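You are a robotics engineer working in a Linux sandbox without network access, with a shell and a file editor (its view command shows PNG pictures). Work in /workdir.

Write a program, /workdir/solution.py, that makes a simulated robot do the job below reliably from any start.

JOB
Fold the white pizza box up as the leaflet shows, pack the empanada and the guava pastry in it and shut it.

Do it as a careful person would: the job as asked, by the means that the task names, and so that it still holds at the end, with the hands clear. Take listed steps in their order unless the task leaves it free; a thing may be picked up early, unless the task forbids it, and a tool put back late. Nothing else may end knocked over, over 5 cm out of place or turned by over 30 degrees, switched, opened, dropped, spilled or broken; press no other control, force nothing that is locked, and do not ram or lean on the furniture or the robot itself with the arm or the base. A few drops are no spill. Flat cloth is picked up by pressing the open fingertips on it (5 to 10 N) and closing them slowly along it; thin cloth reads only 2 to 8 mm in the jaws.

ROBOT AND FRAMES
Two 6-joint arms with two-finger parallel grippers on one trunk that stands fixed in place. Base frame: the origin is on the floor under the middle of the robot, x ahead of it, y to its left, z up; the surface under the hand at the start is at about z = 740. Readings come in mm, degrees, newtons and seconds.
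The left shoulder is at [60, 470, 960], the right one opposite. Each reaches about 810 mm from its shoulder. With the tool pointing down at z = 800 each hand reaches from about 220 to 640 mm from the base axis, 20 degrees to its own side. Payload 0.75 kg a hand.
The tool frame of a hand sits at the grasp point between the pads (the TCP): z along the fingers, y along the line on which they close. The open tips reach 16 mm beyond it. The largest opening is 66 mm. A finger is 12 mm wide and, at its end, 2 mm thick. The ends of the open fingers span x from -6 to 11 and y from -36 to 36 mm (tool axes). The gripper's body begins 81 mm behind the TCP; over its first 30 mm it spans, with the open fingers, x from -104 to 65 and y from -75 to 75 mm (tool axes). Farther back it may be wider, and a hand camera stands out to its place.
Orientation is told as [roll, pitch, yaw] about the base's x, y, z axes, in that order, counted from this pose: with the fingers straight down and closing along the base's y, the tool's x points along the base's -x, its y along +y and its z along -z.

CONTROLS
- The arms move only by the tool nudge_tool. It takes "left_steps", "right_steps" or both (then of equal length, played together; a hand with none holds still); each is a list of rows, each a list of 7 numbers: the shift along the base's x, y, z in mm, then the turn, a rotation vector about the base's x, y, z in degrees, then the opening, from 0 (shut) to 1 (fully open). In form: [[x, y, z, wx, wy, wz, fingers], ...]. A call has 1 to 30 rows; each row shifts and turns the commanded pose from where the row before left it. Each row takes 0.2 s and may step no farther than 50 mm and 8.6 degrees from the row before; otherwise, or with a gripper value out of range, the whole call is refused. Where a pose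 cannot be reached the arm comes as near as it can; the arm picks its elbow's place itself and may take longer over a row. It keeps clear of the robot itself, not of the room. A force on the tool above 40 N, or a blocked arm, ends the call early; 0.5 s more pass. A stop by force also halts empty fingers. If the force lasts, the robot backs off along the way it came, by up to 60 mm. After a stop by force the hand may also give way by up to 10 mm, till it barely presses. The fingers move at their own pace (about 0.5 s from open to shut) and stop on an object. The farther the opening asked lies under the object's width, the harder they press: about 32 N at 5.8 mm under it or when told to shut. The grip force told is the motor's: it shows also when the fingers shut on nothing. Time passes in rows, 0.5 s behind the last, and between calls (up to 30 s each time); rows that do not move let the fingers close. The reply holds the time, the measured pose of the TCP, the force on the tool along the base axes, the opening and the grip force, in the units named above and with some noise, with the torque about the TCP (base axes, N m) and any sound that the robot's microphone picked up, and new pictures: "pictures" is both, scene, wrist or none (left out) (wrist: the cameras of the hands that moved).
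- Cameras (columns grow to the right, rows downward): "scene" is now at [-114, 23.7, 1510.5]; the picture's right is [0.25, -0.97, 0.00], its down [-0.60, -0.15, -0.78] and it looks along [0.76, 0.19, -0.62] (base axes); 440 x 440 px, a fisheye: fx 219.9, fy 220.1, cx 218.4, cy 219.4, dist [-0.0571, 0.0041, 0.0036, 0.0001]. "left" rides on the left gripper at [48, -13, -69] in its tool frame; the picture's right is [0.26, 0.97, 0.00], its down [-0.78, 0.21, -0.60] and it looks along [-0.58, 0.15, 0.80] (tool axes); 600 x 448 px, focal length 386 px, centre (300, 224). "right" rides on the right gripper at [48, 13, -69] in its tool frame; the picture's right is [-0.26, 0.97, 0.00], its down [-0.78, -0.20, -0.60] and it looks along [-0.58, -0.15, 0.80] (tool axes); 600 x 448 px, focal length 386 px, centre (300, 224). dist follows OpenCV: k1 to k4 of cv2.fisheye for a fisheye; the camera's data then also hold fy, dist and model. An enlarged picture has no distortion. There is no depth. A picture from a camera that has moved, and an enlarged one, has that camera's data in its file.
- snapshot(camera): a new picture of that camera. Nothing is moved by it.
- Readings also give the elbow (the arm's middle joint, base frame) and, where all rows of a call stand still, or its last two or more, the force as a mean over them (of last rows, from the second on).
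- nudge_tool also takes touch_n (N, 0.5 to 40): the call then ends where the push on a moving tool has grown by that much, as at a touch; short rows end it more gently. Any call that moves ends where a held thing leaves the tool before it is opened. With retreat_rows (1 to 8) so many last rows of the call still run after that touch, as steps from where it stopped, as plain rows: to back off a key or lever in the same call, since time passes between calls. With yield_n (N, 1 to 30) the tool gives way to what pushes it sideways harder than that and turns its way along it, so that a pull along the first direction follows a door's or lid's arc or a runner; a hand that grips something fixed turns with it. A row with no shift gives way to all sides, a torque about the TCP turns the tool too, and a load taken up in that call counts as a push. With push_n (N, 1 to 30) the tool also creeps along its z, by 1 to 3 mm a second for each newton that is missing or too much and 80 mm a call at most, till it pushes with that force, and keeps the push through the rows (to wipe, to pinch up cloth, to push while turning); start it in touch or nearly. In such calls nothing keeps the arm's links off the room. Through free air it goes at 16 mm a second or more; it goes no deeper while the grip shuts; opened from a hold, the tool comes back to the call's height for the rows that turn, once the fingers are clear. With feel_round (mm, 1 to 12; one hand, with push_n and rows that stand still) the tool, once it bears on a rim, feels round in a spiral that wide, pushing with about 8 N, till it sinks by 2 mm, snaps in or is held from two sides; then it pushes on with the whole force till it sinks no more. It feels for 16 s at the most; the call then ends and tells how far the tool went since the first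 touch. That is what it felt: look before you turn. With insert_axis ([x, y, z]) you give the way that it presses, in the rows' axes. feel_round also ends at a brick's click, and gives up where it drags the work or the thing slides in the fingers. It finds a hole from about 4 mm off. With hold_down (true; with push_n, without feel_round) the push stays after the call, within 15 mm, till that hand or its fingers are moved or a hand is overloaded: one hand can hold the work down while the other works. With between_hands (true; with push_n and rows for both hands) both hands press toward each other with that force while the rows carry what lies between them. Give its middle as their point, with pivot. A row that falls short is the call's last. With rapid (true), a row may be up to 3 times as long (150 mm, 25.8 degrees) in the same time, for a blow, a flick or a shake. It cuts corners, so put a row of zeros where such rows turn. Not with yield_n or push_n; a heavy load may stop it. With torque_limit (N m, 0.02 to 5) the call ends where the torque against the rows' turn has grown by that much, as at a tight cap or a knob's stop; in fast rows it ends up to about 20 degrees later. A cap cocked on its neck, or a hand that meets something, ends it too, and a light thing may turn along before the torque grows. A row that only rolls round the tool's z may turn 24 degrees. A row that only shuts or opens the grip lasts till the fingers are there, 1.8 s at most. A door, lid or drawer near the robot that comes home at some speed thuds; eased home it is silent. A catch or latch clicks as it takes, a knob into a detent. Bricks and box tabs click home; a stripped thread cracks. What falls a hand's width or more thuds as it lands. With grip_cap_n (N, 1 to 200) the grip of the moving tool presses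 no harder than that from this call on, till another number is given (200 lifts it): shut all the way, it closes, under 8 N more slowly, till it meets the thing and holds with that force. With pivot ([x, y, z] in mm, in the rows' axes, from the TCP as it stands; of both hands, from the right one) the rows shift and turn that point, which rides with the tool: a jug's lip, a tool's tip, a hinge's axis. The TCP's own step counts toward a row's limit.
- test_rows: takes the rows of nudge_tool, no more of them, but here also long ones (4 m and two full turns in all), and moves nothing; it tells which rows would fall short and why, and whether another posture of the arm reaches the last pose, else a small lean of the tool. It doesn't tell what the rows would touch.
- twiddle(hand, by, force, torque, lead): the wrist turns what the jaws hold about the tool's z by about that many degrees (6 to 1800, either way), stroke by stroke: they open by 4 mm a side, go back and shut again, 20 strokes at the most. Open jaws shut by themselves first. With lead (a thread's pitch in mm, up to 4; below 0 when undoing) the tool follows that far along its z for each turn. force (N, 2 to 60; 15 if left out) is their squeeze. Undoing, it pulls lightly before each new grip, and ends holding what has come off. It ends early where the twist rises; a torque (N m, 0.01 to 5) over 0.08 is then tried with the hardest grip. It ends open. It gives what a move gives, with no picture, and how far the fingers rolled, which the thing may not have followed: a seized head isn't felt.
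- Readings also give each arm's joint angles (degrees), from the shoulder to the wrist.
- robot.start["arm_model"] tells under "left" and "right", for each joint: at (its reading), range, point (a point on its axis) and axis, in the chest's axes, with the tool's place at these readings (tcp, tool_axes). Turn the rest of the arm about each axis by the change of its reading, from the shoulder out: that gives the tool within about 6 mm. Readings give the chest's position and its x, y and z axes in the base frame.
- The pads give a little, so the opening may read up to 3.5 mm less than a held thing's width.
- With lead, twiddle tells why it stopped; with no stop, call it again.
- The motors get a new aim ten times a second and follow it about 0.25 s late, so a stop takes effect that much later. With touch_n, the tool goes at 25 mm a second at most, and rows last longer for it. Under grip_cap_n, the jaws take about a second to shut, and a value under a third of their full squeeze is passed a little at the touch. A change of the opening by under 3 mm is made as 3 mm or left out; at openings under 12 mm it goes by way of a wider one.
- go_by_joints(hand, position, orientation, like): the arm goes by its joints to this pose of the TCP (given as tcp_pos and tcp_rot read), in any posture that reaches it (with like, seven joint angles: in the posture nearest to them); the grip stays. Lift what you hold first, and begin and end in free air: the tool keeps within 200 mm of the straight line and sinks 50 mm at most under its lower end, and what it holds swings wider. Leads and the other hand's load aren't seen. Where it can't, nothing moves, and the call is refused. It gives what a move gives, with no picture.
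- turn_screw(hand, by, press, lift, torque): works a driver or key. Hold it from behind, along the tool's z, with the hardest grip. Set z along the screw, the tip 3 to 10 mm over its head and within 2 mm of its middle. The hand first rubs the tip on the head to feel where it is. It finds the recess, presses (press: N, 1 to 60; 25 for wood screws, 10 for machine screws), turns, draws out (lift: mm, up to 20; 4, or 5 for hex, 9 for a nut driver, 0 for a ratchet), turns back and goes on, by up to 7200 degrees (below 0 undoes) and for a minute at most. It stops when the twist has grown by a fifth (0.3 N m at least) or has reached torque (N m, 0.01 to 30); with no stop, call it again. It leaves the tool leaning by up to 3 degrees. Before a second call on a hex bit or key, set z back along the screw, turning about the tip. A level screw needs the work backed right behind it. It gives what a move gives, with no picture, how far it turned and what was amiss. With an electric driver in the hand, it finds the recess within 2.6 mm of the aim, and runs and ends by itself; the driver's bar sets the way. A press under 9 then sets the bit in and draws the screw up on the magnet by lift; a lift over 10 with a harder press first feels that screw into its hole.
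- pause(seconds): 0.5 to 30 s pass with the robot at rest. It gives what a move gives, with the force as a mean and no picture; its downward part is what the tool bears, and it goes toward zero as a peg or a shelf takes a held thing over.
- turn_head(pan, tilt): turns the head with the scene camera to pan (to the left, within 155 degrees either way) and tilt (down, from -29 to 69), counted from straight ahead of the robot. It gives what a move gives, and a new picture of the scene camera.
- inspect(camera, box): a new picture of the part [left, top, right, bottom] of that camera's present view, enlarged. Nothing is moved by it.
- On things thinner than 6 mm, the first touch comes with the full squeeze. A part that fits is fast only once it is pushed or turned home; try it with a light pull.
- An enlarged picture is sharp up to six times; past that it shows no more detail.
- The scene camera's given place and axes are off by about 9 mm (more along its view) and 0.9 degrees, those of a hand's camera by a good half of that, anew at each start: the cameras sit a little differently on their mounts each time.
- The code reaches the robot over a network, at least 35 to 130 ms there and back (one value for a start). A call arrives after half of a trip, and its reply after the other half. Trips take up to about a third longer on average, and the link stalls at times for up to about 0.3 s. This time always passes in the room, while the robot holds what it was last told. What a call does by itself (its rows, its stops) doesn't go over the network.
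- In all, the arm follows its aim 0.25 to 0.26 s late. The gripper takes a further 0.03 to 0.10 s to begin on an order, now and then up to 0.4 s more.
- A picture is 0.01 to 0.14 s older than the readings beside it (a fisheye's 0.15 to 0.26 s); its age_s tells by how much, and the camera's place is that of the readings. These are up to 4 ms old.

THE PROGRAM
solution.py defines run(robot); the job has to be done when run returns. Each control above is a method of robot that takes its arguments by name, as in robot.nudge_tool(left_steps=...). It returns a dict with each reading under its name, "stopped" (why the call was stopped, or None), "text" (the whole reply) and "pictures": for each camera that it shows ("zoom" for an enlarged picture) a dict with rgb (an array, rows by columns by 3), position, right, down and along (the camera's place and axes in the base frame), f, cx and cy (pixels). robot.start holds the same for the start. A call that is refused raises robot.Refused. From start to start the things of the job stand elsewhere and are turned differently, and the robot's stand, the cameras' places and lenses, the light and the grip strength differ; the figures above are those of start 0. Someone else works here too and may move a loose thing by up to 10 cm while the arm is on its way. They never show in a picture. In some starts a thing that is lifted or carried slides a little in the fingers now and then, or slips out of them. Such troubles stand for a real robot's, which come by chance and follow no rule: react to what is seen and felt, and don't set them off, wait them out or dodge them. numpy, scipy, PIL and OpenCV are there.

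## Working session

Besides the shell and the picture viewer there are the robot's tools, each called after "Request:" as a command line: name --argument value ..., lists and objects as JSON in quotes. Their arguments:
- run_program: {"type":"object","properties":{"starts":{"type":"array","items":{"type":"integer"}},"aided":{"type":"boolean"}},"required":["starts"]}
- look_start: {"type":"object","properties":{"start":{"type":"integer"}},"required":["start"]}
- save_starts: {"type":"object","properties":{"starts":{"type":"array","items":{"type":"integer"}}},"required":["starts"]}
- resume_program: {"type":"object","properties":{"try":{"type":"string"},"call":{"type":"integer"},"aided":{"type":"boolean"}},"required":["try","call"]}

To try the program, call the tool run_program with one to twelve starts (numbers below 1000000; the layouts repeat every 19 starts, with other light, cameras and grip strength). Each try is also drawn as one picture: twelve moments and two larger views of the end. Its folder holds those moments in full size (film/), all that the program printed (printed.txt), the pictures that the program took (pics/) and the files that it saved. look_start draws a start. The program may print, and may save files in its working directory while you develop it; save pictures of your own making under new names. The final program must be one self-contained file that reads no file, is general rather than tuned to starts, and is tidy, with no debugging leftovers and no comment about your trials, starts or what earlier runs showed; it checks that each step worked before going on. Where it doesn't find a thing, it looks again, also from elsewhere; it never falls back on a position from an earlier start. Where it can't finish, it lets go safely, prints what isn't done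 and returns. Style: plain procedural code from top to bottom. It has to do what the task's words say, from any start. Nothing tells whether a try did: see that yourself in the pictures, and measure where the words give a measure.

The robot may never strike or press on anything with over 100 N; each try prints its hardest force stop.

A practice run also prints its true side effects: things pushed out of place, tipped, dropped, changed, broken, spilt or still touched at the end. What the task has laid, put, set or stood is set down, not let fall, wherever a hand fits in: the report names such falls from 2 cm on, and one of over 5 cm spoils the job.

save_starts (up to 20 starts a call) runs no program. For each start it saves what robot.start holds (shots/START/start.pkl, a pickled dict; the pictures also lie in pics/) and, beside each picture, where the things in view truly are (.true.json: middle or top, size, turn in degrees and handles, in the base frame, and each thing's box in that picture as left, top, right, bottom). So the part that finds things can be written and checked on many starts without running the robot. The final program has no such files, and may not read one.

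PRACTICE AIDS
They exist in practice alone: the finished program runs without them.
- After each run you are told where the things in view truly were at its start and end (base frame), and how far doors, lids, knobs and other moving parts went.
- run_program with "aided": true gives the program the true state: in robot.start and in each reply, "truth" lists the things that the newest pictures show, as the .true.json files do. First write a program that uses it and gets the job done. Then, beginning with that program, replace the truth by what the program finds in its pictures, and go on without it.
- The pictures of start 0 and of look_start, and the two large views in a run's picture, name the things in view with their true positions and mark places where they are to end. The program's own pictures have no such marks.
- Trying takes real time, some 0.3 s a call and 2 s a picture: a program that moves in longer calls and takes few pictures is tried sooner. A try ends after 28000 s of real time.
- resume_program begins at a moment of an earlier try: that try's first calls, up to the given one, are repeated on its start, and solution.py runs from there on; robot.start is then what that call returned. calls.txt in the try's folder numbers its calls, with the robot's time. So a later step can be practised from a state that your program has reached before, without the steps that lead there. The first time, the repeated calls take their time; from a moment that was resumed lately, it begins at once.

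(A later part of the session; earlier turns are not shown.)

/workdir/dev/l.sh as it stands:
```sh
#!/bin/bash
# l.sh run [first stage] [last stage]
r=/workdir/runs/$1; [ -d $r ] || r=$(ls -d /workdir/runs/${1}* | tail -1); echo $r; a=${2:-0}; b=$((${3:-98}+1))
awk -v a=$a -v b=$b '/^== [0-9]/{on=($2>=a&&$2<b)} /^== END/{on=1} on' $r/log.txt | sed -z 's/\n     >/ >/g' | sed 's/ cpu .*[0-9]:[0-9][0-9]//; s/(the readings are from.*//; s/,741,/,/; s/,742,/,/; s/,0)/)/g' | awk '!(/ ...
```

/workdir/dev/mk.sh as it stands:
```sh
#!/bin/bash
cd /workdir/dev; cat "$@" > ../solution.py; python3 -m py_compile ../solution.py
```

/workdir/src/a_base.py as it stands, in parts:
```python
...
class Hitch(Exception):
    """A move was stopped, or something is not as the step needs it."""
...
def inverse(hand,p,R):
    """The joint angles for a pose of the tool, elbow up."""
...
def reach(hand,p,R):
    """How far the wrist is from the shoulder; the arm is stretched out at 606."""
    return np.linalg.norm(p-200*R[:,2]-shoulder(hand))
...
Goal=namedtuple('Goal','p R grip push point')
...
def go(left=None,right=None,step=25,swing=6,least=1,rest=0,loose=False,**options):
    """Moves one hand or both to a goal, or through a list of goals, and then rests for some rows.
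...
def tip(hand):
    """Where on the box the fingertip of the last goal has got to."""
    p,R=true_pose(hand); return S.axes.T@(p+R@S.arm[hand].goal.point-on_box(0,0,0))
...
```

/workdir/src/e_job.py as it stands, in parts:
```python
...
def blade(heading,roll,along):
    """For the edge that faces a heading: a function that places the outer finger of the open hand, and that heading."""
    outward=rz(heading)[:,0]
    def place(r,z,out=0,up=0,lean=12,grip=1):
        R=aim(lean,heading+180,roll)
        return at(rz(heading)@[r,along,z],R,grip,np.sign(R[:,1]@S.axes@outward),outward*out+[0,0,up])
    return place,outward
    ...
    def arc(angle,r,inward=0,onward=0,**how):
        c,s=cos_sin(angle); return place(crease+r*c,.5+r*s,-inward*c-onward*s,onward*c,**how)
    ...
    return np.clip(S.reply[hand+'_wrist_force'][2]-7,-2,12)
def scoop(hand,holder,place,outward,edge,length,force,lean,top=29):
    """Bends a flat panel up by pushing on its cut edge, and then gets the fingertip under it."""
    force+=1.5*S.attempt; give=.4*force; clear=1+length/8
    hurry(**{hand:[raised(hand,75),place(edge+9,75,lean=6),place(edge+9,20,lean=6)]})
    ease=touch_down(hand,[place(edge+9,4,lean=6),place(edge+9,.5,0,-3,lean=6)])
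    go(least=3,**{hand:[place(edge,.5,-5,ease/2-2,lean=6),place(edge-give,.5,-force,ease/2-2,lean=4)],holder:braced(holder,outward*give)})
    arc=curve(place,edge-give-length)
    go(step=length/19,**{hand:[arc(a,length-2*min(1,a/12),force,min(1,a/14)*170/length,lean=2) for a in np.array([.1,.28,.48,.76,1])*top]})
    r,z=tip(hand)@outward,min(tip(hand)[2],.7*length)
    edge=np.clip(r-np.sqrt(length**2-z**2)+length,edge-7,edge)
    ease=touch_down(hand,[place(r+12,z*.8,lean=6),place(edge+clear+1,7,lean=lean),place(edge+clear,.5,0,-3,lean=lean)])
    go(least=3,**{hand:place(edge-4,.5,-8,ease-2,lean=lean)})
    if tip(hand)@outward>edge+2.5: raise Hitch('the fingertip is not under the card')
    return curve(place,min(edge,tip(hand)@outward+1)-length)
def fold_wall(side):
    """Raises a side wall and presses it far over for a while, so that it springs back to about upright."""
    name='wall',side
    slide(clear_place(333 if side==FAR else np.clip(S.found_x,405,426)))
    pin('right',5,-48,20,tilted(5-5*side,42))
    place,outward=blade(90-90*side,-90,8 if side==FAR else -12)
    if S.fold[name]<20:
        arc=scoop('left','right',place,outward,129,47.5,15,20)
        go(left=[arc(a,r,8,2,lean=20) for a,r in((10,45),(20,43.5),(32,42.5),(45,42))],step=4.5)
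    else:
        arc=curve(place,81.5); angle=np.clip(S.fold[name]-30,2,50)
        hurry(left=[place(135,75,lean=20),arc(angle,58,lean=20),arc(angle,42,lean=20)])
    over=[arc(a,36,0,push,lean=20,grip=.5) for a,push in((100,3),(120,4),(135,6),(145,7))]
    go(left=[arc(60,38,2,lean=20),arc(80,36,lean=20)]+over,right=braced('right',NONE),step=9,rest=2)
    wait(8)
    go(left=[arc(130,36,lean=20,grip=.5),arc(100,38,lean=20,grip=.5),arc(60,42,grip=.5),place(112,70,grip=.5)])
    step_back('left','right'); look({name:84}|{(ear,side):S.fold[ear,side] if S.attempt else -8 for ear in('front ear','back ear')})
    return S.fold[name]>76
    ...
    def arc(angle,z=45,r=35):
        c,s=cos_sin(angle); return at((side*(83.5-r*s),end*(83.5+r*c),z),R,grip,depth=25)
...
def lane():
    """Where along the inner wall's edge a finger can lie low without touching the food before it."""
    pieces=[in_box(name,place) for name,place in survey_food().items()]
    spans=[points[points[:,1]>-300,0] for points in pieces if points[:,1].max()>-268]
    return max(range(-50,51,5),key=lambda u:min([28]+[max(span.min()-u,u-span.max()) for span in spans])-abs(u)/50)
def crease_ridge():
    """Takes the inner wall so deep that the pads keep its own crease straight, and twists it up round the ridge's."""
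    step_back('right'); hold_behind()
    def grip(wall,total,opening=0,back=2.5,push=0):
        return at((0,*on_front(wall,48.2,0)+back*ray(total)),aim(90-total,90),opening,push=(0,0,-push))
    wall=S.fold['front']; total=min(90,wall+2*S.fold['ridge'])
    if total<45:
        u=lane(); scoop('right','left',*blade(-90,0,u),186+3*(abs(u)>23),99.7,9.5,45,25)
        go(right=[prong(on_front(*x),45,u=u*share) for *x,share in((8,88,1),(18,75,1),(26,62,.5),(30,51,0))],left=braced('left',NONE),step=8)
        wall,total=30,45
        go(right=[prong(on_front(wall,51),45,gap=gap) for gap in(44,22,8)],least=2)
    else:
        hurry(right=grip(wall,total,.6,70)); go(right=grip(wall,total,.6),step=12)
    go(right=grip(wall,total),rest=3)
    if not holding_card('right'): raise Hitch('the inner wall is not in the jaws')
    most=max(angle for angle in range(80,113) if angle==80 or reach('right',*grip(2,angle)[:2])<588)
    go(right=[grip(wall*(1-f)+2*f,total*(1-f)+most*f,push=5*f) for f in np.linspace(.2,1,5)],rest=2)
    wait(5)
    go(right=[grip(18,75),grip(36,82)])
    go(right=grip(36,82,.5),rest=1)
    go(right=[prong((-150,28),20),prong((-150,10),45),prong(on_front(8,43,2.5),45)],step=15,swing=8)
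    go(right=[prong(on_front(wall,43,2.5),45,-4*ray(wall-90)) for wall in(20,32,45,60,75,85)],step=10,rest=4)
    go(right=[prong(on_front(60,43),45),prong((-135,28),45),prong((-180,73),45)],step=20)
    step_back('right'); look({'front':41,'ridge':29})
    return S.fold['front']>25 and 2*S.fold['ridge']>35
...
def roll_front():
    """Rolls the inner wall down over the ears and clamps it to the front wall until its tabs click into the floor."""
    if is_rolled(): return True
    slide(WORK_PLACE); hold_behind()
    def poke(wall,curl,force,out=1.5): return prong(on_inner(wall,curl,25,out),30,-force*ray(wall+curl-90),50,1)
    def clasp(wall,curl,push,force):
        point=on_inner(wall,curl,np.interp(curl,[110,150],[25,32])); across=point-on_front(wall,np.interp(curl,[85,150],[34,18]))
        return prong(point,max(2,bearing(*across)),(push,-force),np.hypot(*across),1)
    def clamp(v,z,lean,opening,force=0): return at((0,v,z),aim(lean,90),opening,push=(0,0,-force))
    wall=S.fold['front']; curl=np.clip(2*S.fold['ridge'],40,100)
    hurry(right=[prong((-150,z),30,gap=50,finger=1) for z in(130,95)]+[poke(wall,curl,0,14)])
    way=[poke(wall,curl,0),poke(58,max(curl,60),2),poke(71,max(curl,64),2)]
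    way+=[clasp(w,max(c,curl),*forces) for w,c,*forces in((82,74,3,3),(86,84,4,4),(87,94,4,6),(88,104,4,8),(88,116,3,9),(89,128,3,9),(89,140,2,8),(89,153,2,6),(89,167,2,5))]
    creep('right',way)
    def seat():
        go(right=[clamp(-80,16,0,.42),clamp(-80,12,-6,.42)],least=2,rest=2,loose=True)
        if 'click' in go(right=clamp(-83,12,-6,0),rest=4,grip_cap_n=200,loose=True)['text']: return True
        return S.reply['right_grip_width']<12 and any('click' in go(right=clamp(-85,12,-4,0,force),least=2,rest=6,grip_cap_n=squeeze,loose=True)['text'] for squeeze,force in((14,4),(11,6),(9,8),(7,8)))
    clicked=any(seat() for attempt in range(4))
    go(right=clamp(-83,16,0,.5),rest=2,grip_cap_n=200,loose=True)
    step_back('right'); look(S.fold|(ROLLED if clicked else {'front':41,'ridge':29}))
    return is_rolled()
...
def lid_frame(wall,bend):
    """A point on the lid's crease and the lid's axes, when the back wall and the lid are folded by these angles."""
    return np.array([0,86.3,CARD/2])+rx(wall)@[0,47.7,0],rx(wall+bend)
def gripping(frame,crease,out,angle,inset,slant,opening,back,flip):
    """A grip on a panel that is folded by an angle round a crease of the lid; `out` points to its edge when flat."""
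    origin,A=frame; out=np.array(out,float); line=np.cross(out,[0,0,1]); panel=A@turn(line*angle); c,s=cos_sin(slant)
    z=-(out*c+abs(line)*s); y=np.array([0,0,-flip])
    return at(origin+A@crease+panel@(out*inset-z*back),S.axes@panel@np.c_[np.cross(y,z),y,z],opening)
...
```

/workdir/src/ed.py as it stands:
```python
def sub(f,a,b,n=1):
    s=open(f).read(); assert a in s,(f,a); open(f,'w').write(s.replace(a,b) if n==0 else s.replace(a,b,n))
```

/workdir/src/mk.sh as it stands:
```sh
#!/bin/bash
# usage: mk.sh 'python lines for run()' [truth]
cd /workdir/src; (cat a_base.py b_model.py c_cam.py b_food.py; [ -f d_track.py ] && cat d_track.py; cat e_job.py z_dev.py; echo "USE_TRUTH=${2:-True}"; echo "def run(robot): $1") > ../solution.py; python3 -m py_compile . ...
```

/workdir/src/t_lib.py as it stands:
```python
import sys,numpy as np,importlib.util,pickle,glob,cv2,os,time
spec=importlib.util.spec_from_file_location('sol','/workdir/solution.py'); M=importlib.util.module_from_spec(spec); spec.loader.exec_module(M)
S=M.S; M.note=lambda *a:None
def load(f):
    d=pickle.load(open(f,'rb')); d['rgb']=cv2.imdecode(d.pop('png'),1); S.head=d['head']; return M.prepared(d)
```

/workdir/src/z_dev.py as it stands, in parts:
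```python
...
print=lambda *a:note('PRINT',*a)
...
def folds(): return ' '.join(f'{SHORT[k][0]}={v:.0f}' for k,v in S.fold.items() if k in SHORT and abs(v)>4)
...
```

Request:
resume_program --try "084_start15" --call 102 --aided true

```text
start 15: the program ran to its end; ended at 294 s after 31 calls; force stops 0; side effects: takeout is still touched; picture: runs/086_start15/film.png
truly, at the start (base frame, mm): white pizza box middle [330.0, 35.0, 741.0], turned 24.0 degrees; empanada middle [485.0, -207.0, 755.0], turned -171.0 degrees; white pizza box inside top [330.0, 37.0, 743.0], turned 24.0 degrees; guava pastry middle [491.0, -307.0, 755.0], turned 179.0 degrees; white pizza box back wall middle [286.0, 137.0, 741.0], turned to -0.0 degrees (shut 90.0, open 0.0); white pizza box left side middle [233.0, -7.0, 741.0], turned to 0.0 degrees (shut 90.0, open 0.0); white pizza box right side middle [427.0, 78.0, 741.0], turned to -0.0 degrees (shut 90.0, open 0.0); white pizza box right back ear middle [383.0, 179.0, 741.0], turned to 0.0 degrees (shut 90.0, open 0.0); white pizza box inner wall middle [396.0, -116.0, 741.0], turned to -0.0 degrees (shut 90.0, open 0.0); white pizza box front wall middle [375.0, -66.0, 741.0], turned to -0.0 degrees (shut 90.0, open 0.0); white pizza box left front ear middle [278.0, -110.0, 741.0], turned to -0.0 degrees (shut 90.0, open 0.0); small baking sheet middle [488.0, -257.0, 744.0], turned -177.0 degrees; white pizza box lid middle [244.0, 234.0, 741.0], turned to -0.0 degrees (shut 90.0, open 0.0); white pizza box wall top middle [385.0, -91.0, 741.0], turned to -0.0 degrees (shut 90.0, open 0.0); white pizza box right front ear middle [472.0, -26.0, 741.0], turned to -0.0 degrees (shut 90.0, open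 0.0); white pizza box right lid wing middle [330.0, 275.0, 741.0], turned to 0.0 degrees (shut 90.0, open 0.0)
truly, at the end (base frame, mm): white pizza box middle [344.0, 143.0, 741.0], turned -1.0 degrees; empanada middle [485.0, -207.0, 755.0], turned -171.0 degrees; white pizza box inside top [344.0, 144.0, 743.0], turned -1.0 degrees; guava pastry middle [491.0, -307.0, 755.0], turned 179.0 degrees; white pizza box back wall middle [347.0, 254.0, 742.0], turned to 0.3 degrees (shut 90.0, open 0.0); white pizza box right back ear middle [409.0, 240.0, 768.0], turned to 55.0 degrees (shut 90.0, open 0.0); white pizza box left back ear middle [286.0, 243.0, 767.0], turned to 55.8 degrees (shut 90.0, open 0.0); white pizza box right side middle [428.0, 141.0, 765.0], turned to 82.9 degrees (shut 90.0, open 0.0); white pizza box left side middle [261.0, 145.0, 766.0], turned to 86.5 degrees (shut 90.0, open 0.0); white pizza box left front ear middle [288.0, 59.0, 767.0], turned to 85.7 degrees (shut 90.0, open 0.0); white pizza box right front ear middle [397.0, 55.0, 769.0], turned to 84.0 degrees (shut 90.0, open 0.0); white pizza box front wall middle [341.0, 38.0, 758.0], turned to 41.5 degrees (shut 90.0, open 0.0); white pizza box lid middle [349.0, 359.0, 742.0], turned to -0.3 degrees (shut 90.0, open 0.0); white pizza box wall top middle [341.0, 20.0, 777.0], turned to 50.0 degrees (shut 90.0, open 0.0); white pizza box inner wall middle [341.0, 22.0, 804.0], turned to 1.3 degrees (shut 90.0, open 0.0); white pizza box right lid wing middle [445.0, 360.0, 742.0], turned to 0.4 degrees (shut 90.0, open 0.0)
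truly, parts that move: white pizza box back wall turns from 90 (shut) to 0 (open) degrees: -0 at the start, -0.1 to 0.6 on the way, 0.3 at the end; white pizza box left side turns from 90 (shut) to 0 (open) degrees: 0 at the start, 0 to 147.3 on the way, 86.5 at the end; white pizza box right side turns from 90 (shut) to 0 (open) degrees: -0 at the start, -0 to 141.8 on the way, 82.9 at the end; white pizza box right back ear turns from 90 (shut) to 0 (open) degrees: 0 at the start, -15.7 to 107 on the way, 55 at the end; white pizza box inner wall turns from 90 (shut) to 0 (open) degrees: -0 at the start, -0 to 14.8 on the way, 1.3 at the end; white pizza box front wall turns from 90 (shut) to 0 (open) degrees: -0 at the start, -2.4 to 84.6 on the way, 41.5 at the end; white pizza box left front ear turns from 90 (shut) to 0 (open) degrees: -0 at the start, -30.3 to 145.2 on the way, 85.7 at the end; white pizza box lid turns from 90 (shut) to 0 (open) degrees: -0 at the start, -0.3 to 0.1 on the way, -0.3 at the end
```

```bash
cd /workdir; for r in 085 086; do dev/l.sh $r | grep ' r ' | grep 'scoop\|touch'; echo; done
```

```text
113 scoop:3 r -1,-196,21 e -1,-1,1 F 1,3,3 w66/0
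114 touch_down:2 r -1,-198,-3 e -1,-3,-4 F -5,-7,5 w66/0
115 scoop:5 r -3,-186,-3 e -3,-4,-4 F -10,-24,5 w66/0 > WT=0
116 scoop:7 r -3,-186,1 e -3,-4,-2 F -10,-26,3 w66/0
117 scoop:7 r -2,-185,4 e -2,-4,-1 F -6,-18,-2 w66/0 > FW=2 WT=2
118 scoop:7 r -2,-185,4 e -2,-4,-4 F -0,-10,-6 w66/1 > IW=2
119 scoop:7 r -2,-185,8 e -2,-4,-4 F -2,-14,-6 w66/1 > WT=4 IW=4
120 scoop:7 r -1,-183,15 e -1,-4,-2 F -3,-14,-4 w66/0 > WT=8 IW=8
121 scoop:7 r -1,-181,21 e -1,-3,0 F -3,-13,-4 w66/1 > WT=12 IW=11
122 scoop:7 r -1,-177,30 e -1,-0,3 F -3,-12,-4 w66/0 > FW=5 WT=15 IW=14
123 scoop:7 r -5,-166,38 e -5,9,6 F -0,-2,-6 w66/0 > FW=1 WT=-0 IW=-1
124 scoop:7 r -5,-164,44 e -5,9,7 F -0,-2,-7 w66/0
125 scoop:7 r -5,-163,48 e -5,8,6 F -1,-2,-5 w66/0
126 touch_down:2 r 2,-191,-1 e 2,1,-1 F -1,-0,3 w66/0
127 scoop:11 r 2,-182,-1 e 2,-7,-2 F -10,-28,16 w66/0

107 scoop:3 r -0,-195,20 e -0,0,0 F 1,1,3 w66/0
108 touch_down:2 r -1,-195,-1 e -1,-0,-2 F -3,-8,7 w66/0
109 scoop:5 r -3,-185,-2 e -3,-3,-2 F -10,-26,5 w66/1 > WT=1
110 scoop:7 r -3,-185,0 e -3,-3,-2 F -11,-26,3 w66/1
111 scoop:7 r -2,-185,3 e -2,-3,-2 F -6,-19,-3 w66/1 > FW=2
112 scoop:7 r -2,-185,4 e -2,-4,-5 F -2,-15,-6 w66/1
113 scoop:7 r -2,-185,8 e -2,-4,-5 F -2,-15,-6 w66/1 > WT=3 IW=3
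114 scoop:7 r -2,-183,15 e -2,-4,-2 F -3,-14,-4 w66/2 > WT=7 IW=7
115 scoop:7 r -2,-181,21 e -2,-3,-0 F -4,-14,-3 w66/1 > WT=12 IW=12
116 scoop:7 r -1,-175,31 e -1,2,5 F -3,-12,-3 w66/1 > WT=21 IW=15
117 scoop:7 r -1,-171,39 e -1,4,7 F -1,-9,-2 w66/2 > FW=6 WT=26
118 scoop:7 r -1,-167,44 e -1,6,7 F -1,-9,-4 w66/2 > FW=8 WT=28
119 scoop:7 r -2,-165,49 e -2,6,8 F -2,-6,-4 w66/2 > FW=12
120 touch_down:2 r 2,-190,-0 e 2,2,-1 F -4,-6,9 w66/0 > FW=0 WT=10 IW=0
121 scoop:11 r -3,-169,5 e -3,6,5 F -5,-8,4 w66/0 > FW=3 WT=13 IW=2
```

```bash
cd /workdir/src; cat > /tmp/x.py <<'E'
from ed import sub
f='e_job.py'
sub(f,"def scoop(hand,holder,place,outward,edge,length,force,lean,top=29):","def scoop(hand,holder,place,outward,edge,length,force,lean,top,play):")
sub(f,"give=.4*force; clear=1+length/8","give=.4*force")
sub(f,"edge-7,edge)","edge-play,edge)")
sub(f,"place(edge+clear+1,7,lean=lean),place(edge+clear,.5,0,-3,lean=lean)])","place(edge+15-play,7,lean=lean),place(edge+14-play,.5,0,-3,lean=lean)])")
sub(f,"    if tip(hand)@outward>edge+2.5: raise Hitch('the fingertip is not under the card')\n","")
sub(f,"129,47.5,15,20)","129,47.5,15,20,29,7)")
sub(f,"""        u=lane(); scoop('right','left',*blade(-90,0,u),186+3*(abs(u)>23),99.7,9.5,45,25)
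""","""        u=lane(); edge=186+3*(abs(u)>23)
        for attempt in range(3):
            scoop('right','left',*blade(-90,0,u),edge,49,12+attempt,45,40,3)
            if tip('right')[1]>6-edge: break
        else: raise Hitch('the fingertip is not under the inner wall')
""")
E
PYTHONPATH=.:$PYTHONPATH python3 /tmp/x.py; cp e_job.py /tmp/e_keep.py
cat > /tmp/x.py <<'E'
from ed import sub
f='e_job.py'
sub(f,"    go(step=length/19,**{hand:[arc(a,length-2*min(1,a/12),force,min(1,a/14)*170/length,lean=2) for a in np.array([.1,.28,.48,.76,1])*top]})","    for a in np.array([.1,.28,.48,.62,.76,.88,1])*top: go(step=length/19,**{hand:arc(a,length-2*min(1,a/12),force,min(1,a/14)*170/length,lean=2)})")
sub(f,"        wall,total=30,45\n","        return True\n")
E
PYTHONPATH=.:$PYTHONPATH python3 /tmp/x.py; ./mk.sh "dev_run(robot,None,7,1)" False; cp /tmp/e_keep.py e_job.py
```

```text
(no output)
```

Request:
resume_program --try "084_start0" --call 108 --aided true

```text
start 0: the program ran to its end; ended at 322 s after 48 calls; force stops 0; side effects: none; picture: runs/087_start0/film.png
truly, at the start (base frame, mm): white pizza box middle [483.0, 73.0, 741.0], turned -9.0 degrees; empanada middle [377.0, -240.0, 755.0], turned -78.0 degrees; white pizza box inside top [484.0, 75.0, 743.0], turned -9.0 degrees; guava pastry middle [477.0, -230.0, 755.0], turned -88.0 degrees; white pizza box left side middle [379.0, 90.0, 741.0], turned to 0.0 degrees (shut 90.0, open 0.0); white pizza box left back ear middle [397.0, 199.0, 741.0], turned to 0.0 degrees (shut 90.0, open 0.0); small baking sheet middle [427.0, -235.0, 744.0], turned -84.0 degrees; white pizza box left front ear middle [361.0, -21.0, 741.0], turned to -0.0 degrees (shut 90.0, open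 0.0); white pizza box back wall middle [501.0, 183.0, 741.0], turned to -0.0 degrees (shut 90.0, open 0.0); white pizza box front wall middle [466.0, -36.0, 741.0], turned to -0.0 degrees (shut 90.0, open 0.0); white pizza box left lid wing middle [425.0, 305.0, 741.0], turned to 0.0 degrees (shut 90.0, open 0.0); white pizza box inner wall middle [457.0, -90.0, 741.0], turned to 0.0 degrees (shut 90.0, open 0.0); white pizza box wall top middle [461.0, -63.0, 741.0], turned to -0.0 degrees (shut 90.0, open 0.0); white pizza box lid middle [518.0, 287.0, 741.0], turned to 0.0 degrees (shut 90.0, open 0.0); white pizza box right side middle [588.0, 56.0, 741.0], turned to 0.0 degrees (shut 90.0, open 0.0); white pizza box right back ear middle [605.0, 165.0, 741.0], turned to 0.0 degrees (shut 90.0, open 0.0)
truly, at the end (base frame, mm): white pizza box middle [348.0, 150.0, 741.0], turned 1.0 degrees; empanada middle [377.0, -240.0, 755.0], turned -78.0 degrees; white pizza box inside top [348.0, 152.0, 743.0], turned 1.0 degrees; guava pastry middle [477.0, -230.0, 755.0], turned -88.0 degrees; small baking sheet middle [427.0, -235.0, 744.0], turned -84.0 degrees; white pizza box right back ear middle [409.0, 250.0, 768.0], turned to 55.4 degrees (shut 90.0, open 0.0); white pizza box lid middle [344.0, 367.0, 741.0], turned to -0.0 degrees (shut 90.0, open 0.0); white pizza box left back ear middle [286.0, 248.0, 767.0], turned to 55.0 degrees (shut 90.0, open 0.0); white pizza box right lid wing middle [440.0, 372.0, 742.0], turned to 0.3 degrees (shut 90.0, open 0.0); white pizza box back wall middle [346.0, 261.0, 741.0], turned to 0.0 degrees (shut 90.0, open 0.0); white pizza box left lid wing middle [249.0, 368.0, 742.0], turned to 0.4 degrees (shut 90.0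, open 0.0); white pizza box lid flap middle [342.0, 468.0, 742.0], turned to 0.0 degrees (shut 90.0, open 0.0); white pizza box right side middle [433.0, 152.0, 766.0], turned to 83.3 degrees (shut 90.0, open 0.0); white pizza box left side middle [266.0, 149.0, 766.0], turned to 86.6 degrees (shut 90.0, open 0.0); white pizza box inner wall middle [352.0, -15.0, 742.0], turned to 1.9 degrees (shut 90.0, open 0.0); white pizza box front wall middle [351.0, 40.0, 742.0], turned to 0.1 degrees (shut 90.0, open 0.0)
truly, parts that move: white pizza box left side turns from 90 (shut) to 0 (open) degrees: 0 at the start, 0 to 86.6 on the way, 86.6 at the end; white pizza box left back ear turns from 90 (shut) to 0 (open) degrees: 0 at the start, 0 to 55.1 on the way, 55 at the end; white pizza box left front ear turns from 90 (shut) to 0 (open) degrees: -0 at the start, -0 to 83.2 on the way, 83.1 at the end; white pizza box back wall turns from 90 (shut) to 0 (open) degrees: -0 at the start, -0 to 0.2 on the way, 0 at the end; white pizza box front wall turns from 90 (shut) to 0 (open) degrees: -0 at the start, -0.1 to 1.1 on the way, 0.1 at the end; white pizza box left lid wing turns from 90 (shut) to 0 (open) degrees: 0 at the start, 0 to 0.4 on the way, 0.4 at the end; white pizza box inner wall turns from 90 (shut) to 0 (open) degrees: 0 at the start, 0 to 15.4 on the way, 1.9 at the end; white pizza box wall top turns from 90 (shut) to 0 (open) degrees: -0 at the start, -1.4 to 14.7 on the way, -0.9 at the end
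```

```bash
cd /workdir; for r in 087; do dev/l.sh $r | grep 'scoop\|touch\|ridge:1'; echo; done
```

```text
113 scoop:3 r -1,-196,20 e -1,-1,0 F 1,3,3 w66/0
114 touch_down:2 r -1,-198,-3 e -1,-3,-4 F -6,-9,6 w66/0
115 scoop:5 l -1,45,2 e -1,-0,-1 F -2,7,18 w0/25
115 scoop:5 r -3,-186,-3 e -3,-4,-3 F -11,-28,5 w66/0 > WT=0
116 scoop:7 r -1,-185,4 e -1,-4,-0 F -12,-30,3 w66/0 > WT=3 IW=2
117 scoop:7 r -0,-183,11 e -0,-4,1 F -3,-18,-5 w66/1 > WT=7 IW=8
118 scoop:7 r 0,-178,23 e 0,-1,7 F -2,-15,-2 w66/0 > WT=15 IW=15
119 scoop:7 r -6,-162,30 e -6,13,10 F -0,-1,-6 w66/0 > WT=-1 IW=1
120 scoop:7 r -6,-161,34 e -6,12,10 F -1,-2,-5 w66/0
121 scoop:7 r -6,-158,39 e -6,13,11 F -4,-7,-1 w66/0
122 scoop:7 r -6,-157,41 e -6,11,10 F -8,-15,1 w66/0
123 touch_down:2 r 4,-192,1 e 4,2,1 F 1,1,3 w66/0
124 scoop:11 r -0,-182,-1 e -0,-3,-2 F -10,-21,12 w66/0
125 scoop:3 r 1,-196,21 e 1,-1,1 F 2,1,4 w66/0
126 touch_down:2 r -0,-198,-4 e -0,-3,-4 F 2,2,4 w66/0
127 scoop:5 l -0,45,2 e -1,-0,-1 F 0,8,18 w0/25
127 scoop:5 r -2,-185,-3 e -2,-4,-3 F -11,-28,5 w66/0
128 scoop:7 r -1,-184,4 e -1,-4,-0 F -11,-29,4 w66/1 > WT=2 IW=6 box=(349,143,0)
129 scoop:7 r 0,-183,11 e 0,-5,1 F -4,-18,-3 w66/1 > WT=6 IW=10
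130 scoop:7 r -7,-162,28 e -7,15,12 F 5,7,-5 w66/0 > WT=-1 IW=2
131 scoop:7 r -7,-160,31 e -7,15,10 F 0,1,-6 w66/0
132 scoop:7 r -7,-160,34 e -7,13,10 F -0,-1,-6 w66/0
133 scoop:7 r -7,-157,40 e -7,14,13 F -4,-8,-3 w66/0
134 scoop:7 r -6,-155,41 e -6,13,10 F -5,-10,3 w66/0
135 touch_down:2 r 3,-193,0 e 3,1,-0 F -0,1,3 w66/0
136 scoop:11 r -2,-182,-1 e -2,-3,-2 F -11,-21,12 w66/0
137 scoop:3 r 1,-195,19 e 1,-0,-1 F 2,2,4 w66/0
138 touch_down:2 r 0,-197,-4 e 0,-2,-4 F -1,-4,6 w66/0
139 scoop:5 l -0,44,2 e -1,-1,-1 F 2,8,18 w0/25
139 scoop:5 r -1,-185,-2 e -1,-5,-3 F -10,-29,5 w66/1
140 scoop:7 r 1,-184,5 e 1,-4,1 F -12,-32,4 w66/1 > WT=3 IW=6
141 scoop:7 r 2,-182,13 e 2,-4,3 F 2,-13,-2 w66/0 > WT=7 IW=11
142 scoop:7 r -7,-162,28 e -7,14,12 F 1,0,-5 w66/0 > WT=-1 IW=2
143 scoop:7 r -7,-159,32 e -7,15,11 F 1,-1,-6 w66/0
144 scoop:7 r -6,-157,36 e -6,15,12 F -1,-2,-6 w66/0
145 scoop:7 r -6,-155,40 e -6,14,12 F 1,1,-2 w66/0
146 scoop:7 r -7,-153,41 e -7,14,11 F -7,-13,2 w66/0
147 touch_down:2 r 2,-192,-0 e 2,2,-1 F -2,-1,3 w66/0
148 scoop:11 r -2,-182,-1 e -2,-3,-2 F -11,-21,11 w66/0
HITCH raise the front wall scoop:11 the fingertip is not under the inner wall
```

```bash
cd /workdir; for s in 9 15 0; do dev/l.sh 084_start$s 14 14 | grep -v 'look\|seen' | head -14; done; grep -B1 -A1 "blocked" runs/084_start9/log.txt | cut -c1-330 | head
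```

```text
/workdir/runs/084_start9
== 14 fold the far wing call 206 t 449.90
207 fold_wing:7 l 130,161,208 e -2,2,-4 F -17,7,-4 w66/0
208 fold_wing:8 l 101,150,151 e -1,1,-5 F 15,-6,-2 w66/0
209 fold_wing:9 l 100,149,151 e -1,0,-4 F -0,-0,1 w2/33
210 fold_wing:10 l 56,147,154 e 1,5,-3 F 7,-8,-2 w3/33 > IW=99 LID=35 FLAP=-32 RW=149 > LID=33 box=(339,82,-1)
212 fold_wing:12 l 56,135,147 e 0,0,0 F 6,-7,1 w2/33 > LID=60 FLAP=-8 RW=140
HITCH fold the far wing fold_wing:12 stopped in row 6 (left hand): the arm was blocked; the commanded pose is now the measured one
213 let_go:6 l 55,135,146 e -1,-0,-1 F 5,-3,1 w14/0 > LID=46 RW=88 box=(338,84,1)
214 let_go:7 l 37,126,206 e -3,-0,2 F 1,0,-7 w14/0 > BW=26
218 let_go:7 r -1,-38,56 e -0,-2,-3 F 7,12,-4 w12/0 > box=(337,82,1)
RETRY fold the far wing
222 pin:4 r -1,-15,3 e -1,-1,0 F -7,-11,24 w0/26 > box=(338,84,1)
224 fold_wing:7 l 80,133,213 e -1,0,-2 F -10,7,-4 w33/0
/workdir/runs/084_start15
== 14 fold the far wing call 232 t 505.80
233 fold_wing:7 l 129,162,207 e -3,2,-4 F -18,6,-4 w66/0
234 fold_wing:8 l 100,151,150 e -2,1,-4 F 17,-7,-1 w66/0
235 fold_wing:9 l 100,150,151 e -2,-0,-4 F 3,-2,0 w2/30 > RW=2
236 fold_wing:10 l 58,150,155 e 3,7,-1 F 10,-6,-0 w4/30 > LID=31 FLAP=-32 RW=147
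238 fold_wing:12 l 56,136,147 e 0,0,0 F 8,-7,1 w2/30 > LID=59 FLAP=-9 RW=140 box=(323,86,1)
HITCH fold the far wing fold_wing:12 stopped in row 6 (left hand): the arm was blocked; the commanded pose is now the measured one
239 let_go:6 l 55,136,147 e -1,-0,-0 F 4,-4,0 w14/0 > LID=49 RW=108 box=(321,87,4)
240 let_go:7 l 37,128,206 e -4,1,2 F -0,-0,-6 w14/0 > LID=45 RW=88 > BW=27
RETRY fold the far wing
248 pin:4 r -1,-14,3 e -1,0,0 F 1,1,25 w0/23
250 fold_wing:7 l 81,135,214 e -2,1,-0 F -9,9,-3 w33/0
251 fold_wing:8 l 80,145,151 e 1,-0,1 F 2,-3,4 w33/0
/workdir/runs/084_start0
== 14 fold the far wing call 224 t 486.40
225 fold_wing:7 l 129,164,207 e -3,2,-4 F -19,5,-3 w66/0
226 fold_wing:8 l 100,154,149 e -1,3,-6 F 18,-4,-1 w66/0
227 fold_wing:9 l 98,150,152 e -3,-1,-3 F -6,0,-7 w2/32 > LID=38
228 fold_wing:10 l 55,147,155 e 0,4,-1 F 8,-6,-2 w4/32 > LID=35 FLAP=-28 RW=149 > LID=33
230 fold_wing:12 l 72,127,155 e -4,-2,-5 F -12,7,-2 w2/32 > LID=48 FLAP=-4 RW=94
231 fold_wing:13 l 74,128,155 e -2,0,-5 F -4,3,1 w17/0 > RW=88
232 fold_wing:14 l 72,113,215 e -2,2,-7 F -4,4,-6 w17/0 > BW=31
== END call 323 t 685.40 00:16:09
     > LID=33 box=(339,82,741,-1,0)
   text: stopped in row 6 (left hand): the arm was blocked; the commanded pose is now the measured one
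212 fold_wing:12 l 56,135,147 e 0,0,0 F 6,-7,1 w2/33
     > LID=60 FLAP=-8 RW=140
HITCH fold the far wing fold_wing:12 stopped in row 6 (left hand): the arm was blocked; the commanded pose is now the measured one
213 let_go:6 l 55,135,146 e -1,-0,-1 F 5,-3,1 w14/0
```

```bash
cd /workdir; for s in 1 4 10; do dev/l.sh 083_start$s 13 13 | grep  'wing:1[02]'; done;  for s in 5 18; do dev/l.sh 084_start$s 14 14 | grep  'wing:1[02]'; done; cat > /tmp/w.py <<'E'
import sys; sys.path.insert(0,'/workdir/src')
from t_lib import *
import pickle,numpy as np
for run,n in(('084_start9',206),):
    d=pickle.load(open(f'/workdir/runs/{run}/st_{n}.pkl','rb'))
    for k,v in d.items(): setattr(S,k,{h:M.SimpleNamespace(**dict(a,goal=M.Goal(*a['goal']))) for h,a in v.items()} if k=='arm' else v)
    print(S.box,M.folds(),S.arm['left'].offset)
    side=1; frame=M.lid_frame(S.fold['back'],S.fold['lid']); start=S.fold['wing',side]
    def grip(angle,opening,back=0): return M.gripping(frame,[77.5*side,128,0],[side,0,0],angle,24,62,opening,back,side)
    for a in (0,40,80,100,116,130,138,145,152,160): g=grip(a,0); print(a,g.p,M.inverse('left',g.p,g.R),round(M.reach('left',g.p,g.R)))
E
python3 /tmp/w.py
```

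```text
279 fold_wing:10 l 56,148,156 e 2,4,1 F 8,-7,-1 w3/33 > LID=36 FLAP=-30 RW=149 > LID=34
281 fold_wing:12 l 73,125,159 e -3,-4,1 F -10,6,-1 w2/33 > LID=47 FLAP=-6 RW=94
256 fold_wing:10 l 58,156,156 e 3,7,1 F 12,-4,-1 w4/26 > LID=23 FLAP=-28 RW=148 > box=(323,86,1)
258 fold_wing:12 l 71,134,155 e -5,1,-3 F -11,7,1 w2/26 > LID=46 FLAP=-9 RW=94
247 fold_wing:10 l 60,153,157 e 5,9,1 F 10,-4,2 w4/33 > LID=29 FLAP=-29 RW=147 > FLAP=-28
249 fold_wing:12 l 71,131,154 e -5,2,-5 F -11,9,-1 w2/32 > LID=51 FLAP=-9 RW=95
220 fold_wing:10 l 55,151,153 e 0,7,-1 F 8,-8,-3 w4/27 > LID=35 FLAP=-29 RW=149
222 fold_wing:12 l 70,129,153 e -5,0,-5 F -12,9,0 w2/28 > LID=50 FLAP=-5 RW=95 box=(336,86,1)
224 fold_wing:10 l 57,148,154 e 2,8,-2 F 9,-6,-2 w4/33 > LID=35 FLAP=-30 RW=148 > LID=34
226 fold_wing:12 l 71,124,156 e -4,-0,-3 F -10,7,-1 w2/33 > LID=49 FLAP=-8 RW=94 box=(323,89,1)
[334.9  83.6   0.6] FW=90 WT=90 BW=36 LID=43 LS=90 LBE=90 LFE=90 LW=91 RS=90 RBE=94 RFE=90 [ 0.8 -0.4  0.9 -1.1  0.2  2.4]
0 [445.4 237.1 907.3] [22.4 37.3 68.6 20.1 96.6 18.5] 532
40 [437.5 215.3 911.6] [ 31.8  38.9  62.5   5.1 100.4  -9.8] 546
80 [417.2 203.5 913.9] [ 40.8  30.8  75.   -9.   88.7 -37.8] 515
100 [405.2 203.4 913.9] [ 44.4  24.6  85.4 -15.1  78.8 -50.4] 484
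116 [396.  206.2 913.4] [ 46.6  19.2  94.5 -19.6  69.7 -60.2] 453
130 [388.9 210.6 912.5] [ 47.7  14.4 102.6 -23.2  61.1 -68.9] 424
138 [385.4 213.8 911.8] [ 48.   11.7 107.1 -25.1  56.  -74.1] 406
145 [382.8 217.1 911.2] [ 47.9   9.3 111.  -26.5  51.3 -79. ] 391
152 [380.6 220.6 910.5] [ 47.5   7.1 114.7 -27.7  46.6 -84.3] 376
160 [378.6 224.9 909.6] [ 46.5   4.7 118.7 -28.4  41.1 -91.2] 359
```

```bash
cd /workdir/src; ./mk.sh "dev_run(robot,None,14,1,snap=('fold_wing',(-20,330),(40,330)))" False; cat ../dev/s.py
```

```text
import sys,glob,cv2,numpy as np
run=sorted(glob.glob('/workdir/runs/'+sys.argv[1]+'*'))[-1]; a,b=(int(x) for x in sys.argv[2:4]) if len(sys.argv)>3 else (0,999); w=int(sys.argv[4]) if len(sys.argv)>4 else 380
fs=[f for f in sorted(glob.glob(run+'/snap_*.png')) if a<=int(f[-7:-4])<=b]; ims=[]
for f in fs:
    im=cv2.resize(cv2.imread(f),(w,w)); cv2.putText(im,f[-7:-4],(4,20),0,.7,(255,0,0),2); ims.append(im)
c=min(len(ims),3 if len(ims)<7 else 4); ims+=[0*ims[0]]*(-len(ims)%c)
cv2.imwrite('/workdir/pics/m.png',np.vstack([np.hstack(ims[i:i+c]) for i in range(0,len(ims),c)]))
```

Request:
resume_program --try "084_start9" --call 206 --aided true

```text
start 9: the program ran to its end; ended at 483 s after 19 calls; force stops 0; side effects: none; picture: runs/088_start9/film.png
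truly, at the start (base frame, mm): white pizza box middle [366.0, 150.0, 741.0], turned -13.0 degrees; empanada middle [306.0, -184.0, 755.0], turned -84.0 degrees; white pizza box inside top [367.0, 152.0, 743.0], turned -13.0 degrees; guava pastry middle [406.0, -183.0, 755.0], turned -94.0 degrees; small baking sheet middle [356.0, -184.0, 744.0], turned -90.0 degrees; white pizza box inner wall middle [330.0, -11.0, 741.0], turned to 0.0 degrees (shut 90.0, open 0.0); white pizza box wall top middle [336.0, 16.0, 741.0], turned to -0.0 degrees (shut 90.0, open 0.0); white pizza box front wall middle [342.0, 42.0, 741.0], turned to -0.0 degrees (shut 90.0, open 0.0); white pizza box right front ear middle [444.0, 17.0, 741.0], turned to -0.0 degrees (shut 90.0, open 0.0); white pizza box left side middle [263.0, 174.0, 741.0], turned to 0.0 degrees (shut 90.0, open 0.0); white pizza box left front ear middle [239.0, 64.0, 741.0], turned to -0.0 degrees (shut 90.0, open 0.0); white pizza box back wall middle [391.0, 258.0, 741.0], turned to -0.0 degrees (shut 90.0, open 0.0); white pizza box right side middle [469.0, 127.0, 741.0], turned to 0.0 degrees (shut 90.0, open 0.0); white pizza box left back ear middle [288.0, 281.0, 741.0], turned to 0.0 degrees (shut 90.0, open 0.0); white pizza box right back ear middle [494.0, 235.0, 741.0], turned to 0.0 degrees (shut 90.0, open 0.0); white pizza box lid middle [414.0, 361.0, 741.0], turned to 0.0 degrees (shut 90.0, open 0.0)
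truly, at the end (base frame, mm): white pizza box middle [337.0, 82.0, 741.0], turned 1.0 degrees; empanada middle [306.0, -184.0, 755.0], turned -84.0 degrees; white pizza box inside top [337.0, 84.0, 743.0], turned 1.0 degrees; guava pastry middle [406.0, -183.0, 755.0], turned -94.0 degrees; white pizza box lid flap middle [332.0, 268.0, 937.0], turned to -7.0 degrees (shut 90.0, open 0.0); small baking sheet middle [356.0, -184.0, 744.0], turned -90.0 degrees; white pizza box right lid wing middle [411.0, 221.0, 850.0], turned to 88.3 degrees (shut 90.0, open 0.0); white pizza box lid middle [333.0, 236.0, 841.0], turned to 45.8 degrees (shut 90.0, open 0.0); white pizza box left lid wing middle [255.0, 217.0, 850.0], turned to 86.8 degrees (shut 90.0, open 0.0); sauce lid middle [430.0, 702.0, 754.0], turned -90.0 degrees; pot divider middle [485.0, 740.0, 766.0], turned -90.0 degrees; drying board middle [435.0, 740.0, 751.0], turned -90.0 degrees; white pizza box wall top middle [339.0, -1.0, 790.0], turned to 79.9 degrees (shut 90.0, open 0.0); white pizza box front wall middle [339.0, -5.0, 766.0], turned to 89.5 degrees (shut 90.0, open 0.0); white pizza box back wall middle [334.0, 190.0, 752.0], turned to 26.9 degrees (shut 90.0, open 0.0); sauce tub middle [430.0, 778.0, 763.0], turned -90.0 degrees
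truly, parts that move: white pizza box inner wall turns from 90 (shut) to 0 (open) degrees: 0 at the start, -0.9 to 111 on the way, 99.1 at the end; white pizza box wall top turns from 90 (shut) to 0 (open) degrees: -0 at the start, -0 to 97.7 on the way, 79.9 at the end; white pizza box front wall turns from 90 (shut) to 0 (open) degrees: -0 at the start, -0.8 to 90.5 on the way, 89.5 at the end; white pizza box right front ear turns from 90 (shut) to 0 (open) degrees: -0 at the start, -14.2 to 144.3 on the way, 89.6 at the end; white pizza box left side turns from 90 (shut) to 0 (open) degrees: 0 at the start, 0 to 147 on the way, 89.6 at the end; white pizza box left front ear turns from 90 (shut) to 0 (open) degrees: -0 at the start, -28.8 to 138.6 on the way, 89.6 at the end; white pizza box back wall turns from 90 (shut) to 0 (open) degrees: -0 at the start, -0.3 to 72.5 on the way, 26.9 at the end; white pizza box right side turns from 90 (shut) to 0 (open) degrees: 0 at the start, 0 to 141.3 on the way, 89 at the end
```

```bash
cd /workdir; dev/l.sh 088 | grep -v 'look\|seen' | head -16; ls runs/088_start9 | grep snap; python3 dev/s.py 088 0 999 400
```

```text
/workdir/runs/088_start9
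== 14 fold the far wing call 206 t 450.00
207 fold_wing:7 l 130,161,208 e -2,2,-4 F -16,6,-4 w66/0
209 fold_wing:8 l 101,151,150 e -1,2,-5 F 16,-6,-2 w66/0
211 fold_wing:9 l 100,148,151 e -1,-1,-4 F 2,-3,0 w2/33 > RW=2
213 fold_wing:10 l 56,147,154 e 1,6,-3 F 7,-6,-2 w4/33 > IW=99 LID=34 FLAP=-33 RW=148 > LID=32
216 fold_wing:12 l 55,134,147 e 0,0,0 F 8,-8,-0 w2/32 > LID=60 FLAP=-6 RW=140
HITCH fold the far wing fold_wing:12 stopped in row 6 (left hand): the arm was blocked; the commanded pose is now the measured one
218 let_go:6 l 54,134,146 e -1,0,-0 F 2,-4,1 w14/0 > LID=46 RW=89
219 let_go:7 l 37,126,205 e -3,0,1 F -0,1,-6 w14/0 > BW=26
FAILED fold the far wing
snap_208.png
snap_210.png
snap_212.png
snap_214.png
snap_217.png
```

View /workdir/pics/m.png

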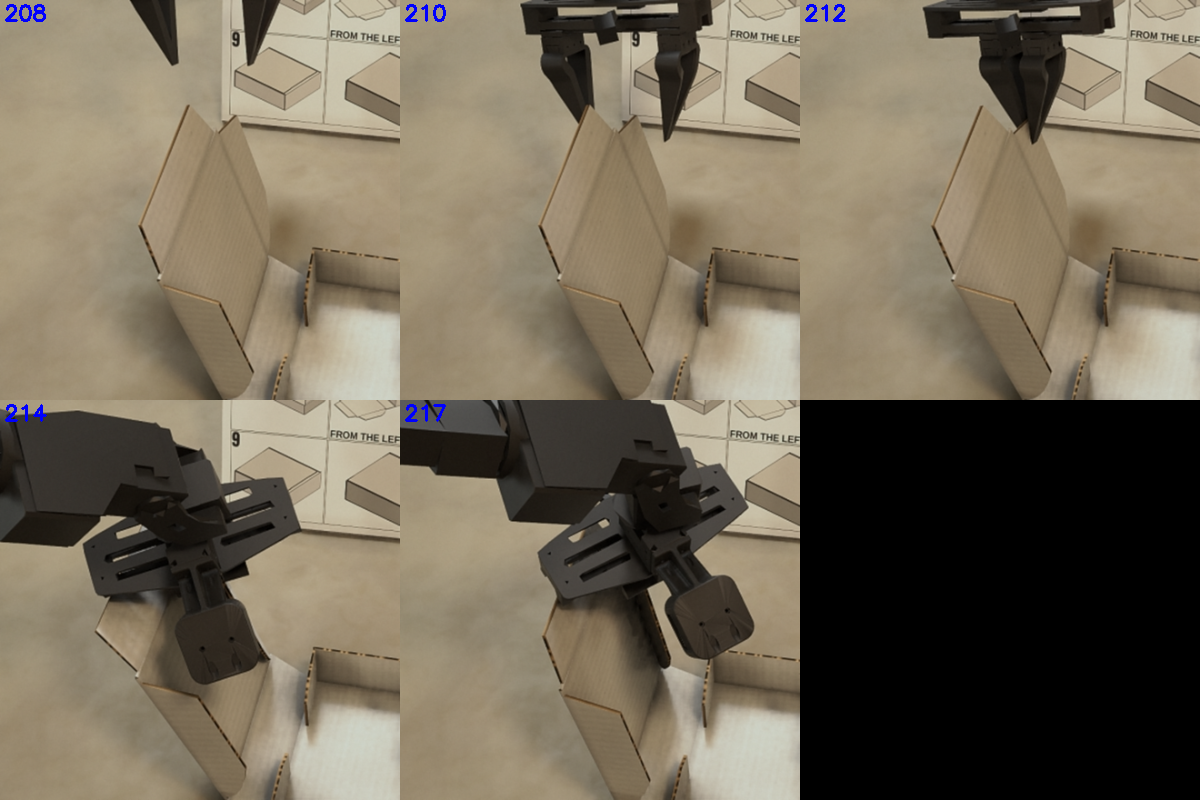

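```bash
cd /workdir; dev/l.sh 084_start0 16 16 | grep -v 'look\|seen' | cut -c1-190 | head -50
```

```text
/workdir/runs/084_start0
== 16 pack the empanada call 245 t 537.10
247 pack:10 r 83,-395,128 e -1,-1,-2 F -5,-1,1 w66/0
empanada [ 375.4 -233.7  284.4] (([ 378.1, -236.4,  284.2]), 0.8361091367542103)
248 pack:17 r 56,-316,47 e -1,-1,-1 F -7,-4,2 w66/0 > emp=(407,-246,755,-75)
249 pack:18 r 63,-310,22 e 5,5,15 F -9,-6,30 w65/0 > emp=(413,-242,755,-75,1)
250 pack:19 r 68,-309,22 e 11,6,15 F -1,-1,18 w33/1 > emp=(403,-244,755,-76)
HITCH pack the empanada pack:19 the empanada is not in the jaws
251 let_go:6 l -6,413,205 e 1,1,-0 F 8,0,2 w32/0 > emp=(397,-246,755,-76)
255 let_go:6 r 68,-308,23 e -0,1,1 F 4,2,7 w30/0 > emp=(402,-244,755,-75)
RETRY pack the empanada
261 pack:10 r 112,-397,129 e -0,-0,-1 F -10,-1,0 w66/0
empanada [ 400.  -238.3  286.7] (([ 402.6, -241.7,  286.7]), 0.9056856114888902)
262 pack:17 r 81,-320,48 e -0,-1,0 F 0,-2,4 w66/0
263 pack:18 r 81,-319,5 e -1,0,-2 F 2,1,4 w66/0
264 pack:19 r 80,-320,5 e -1,-0,-2 F 2,2,-0 w54/5
265 pack:21 r 82,-320,42 e -0,-1,-1 F -0,1,-6 w54/5 > emp=(403,-245,791,-76)
267 pack:28 r -22,-183,43 e 0,0,0 F 3,4,0 w25/0 > emp=(358,-183,758,-85,5)
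HITCH pack the empanada pack:28 stopped in row 8 (right hand): the held thing left the tool; the commanded pose is now the measured one
RETRY pack the empanada
278 pack:10 r 50,-342,129 e -1,1,-0 F -7,-4,-0 w66/0
empanada [ 358.8 -177.6  273.9] (([ 358.7, -175.7,  276.8]), 0.8899149821663933)
279 pack:17 r 36,-255,49 e 0,0,0 F -6,-6,2 w66/0
280 pack:18 r 35,-255,6 e -1,0,-2 F 2,1,4 w66/0
281 pack:19 r 35,-257,6 e -1,-2,-2 F -5,-3,0 w54/6 > emp=(360,-183,758,-86,5)
282 pack:21 r 37,-256,42 e 1,-1,-1 F -0,-1,-8 w54/6 > emp=(361,-181,794,-86,6)
284 pack:28 r -33,1,62 e 0,-1,-3 F -6,-14,1 w54/6 > emp=(306,78,816,-94,6)
285 pack:29 r -35,1,2 e -2,-1,-4 F -1,-1,5 w54/6 > emp=(304,79,757,-94,5)
286 pack:31 r -35,1,3 e -2,-1,-5 F 6,12,-3 w62/0 > LS=89 emp=(303,80,754,-95)
287 pack:32 r -32,0,62 e 1,-2,-1 F -1,-2,-6 w62/0
288 pack:33 r 8,-450,156 e -1,0,2 F 8,3,-2 w62/0
{'empanada': (([301.6,  81. , 263.5]), 1.4785852599892122)}
== END call 323 t 685.40 00:16:09
```

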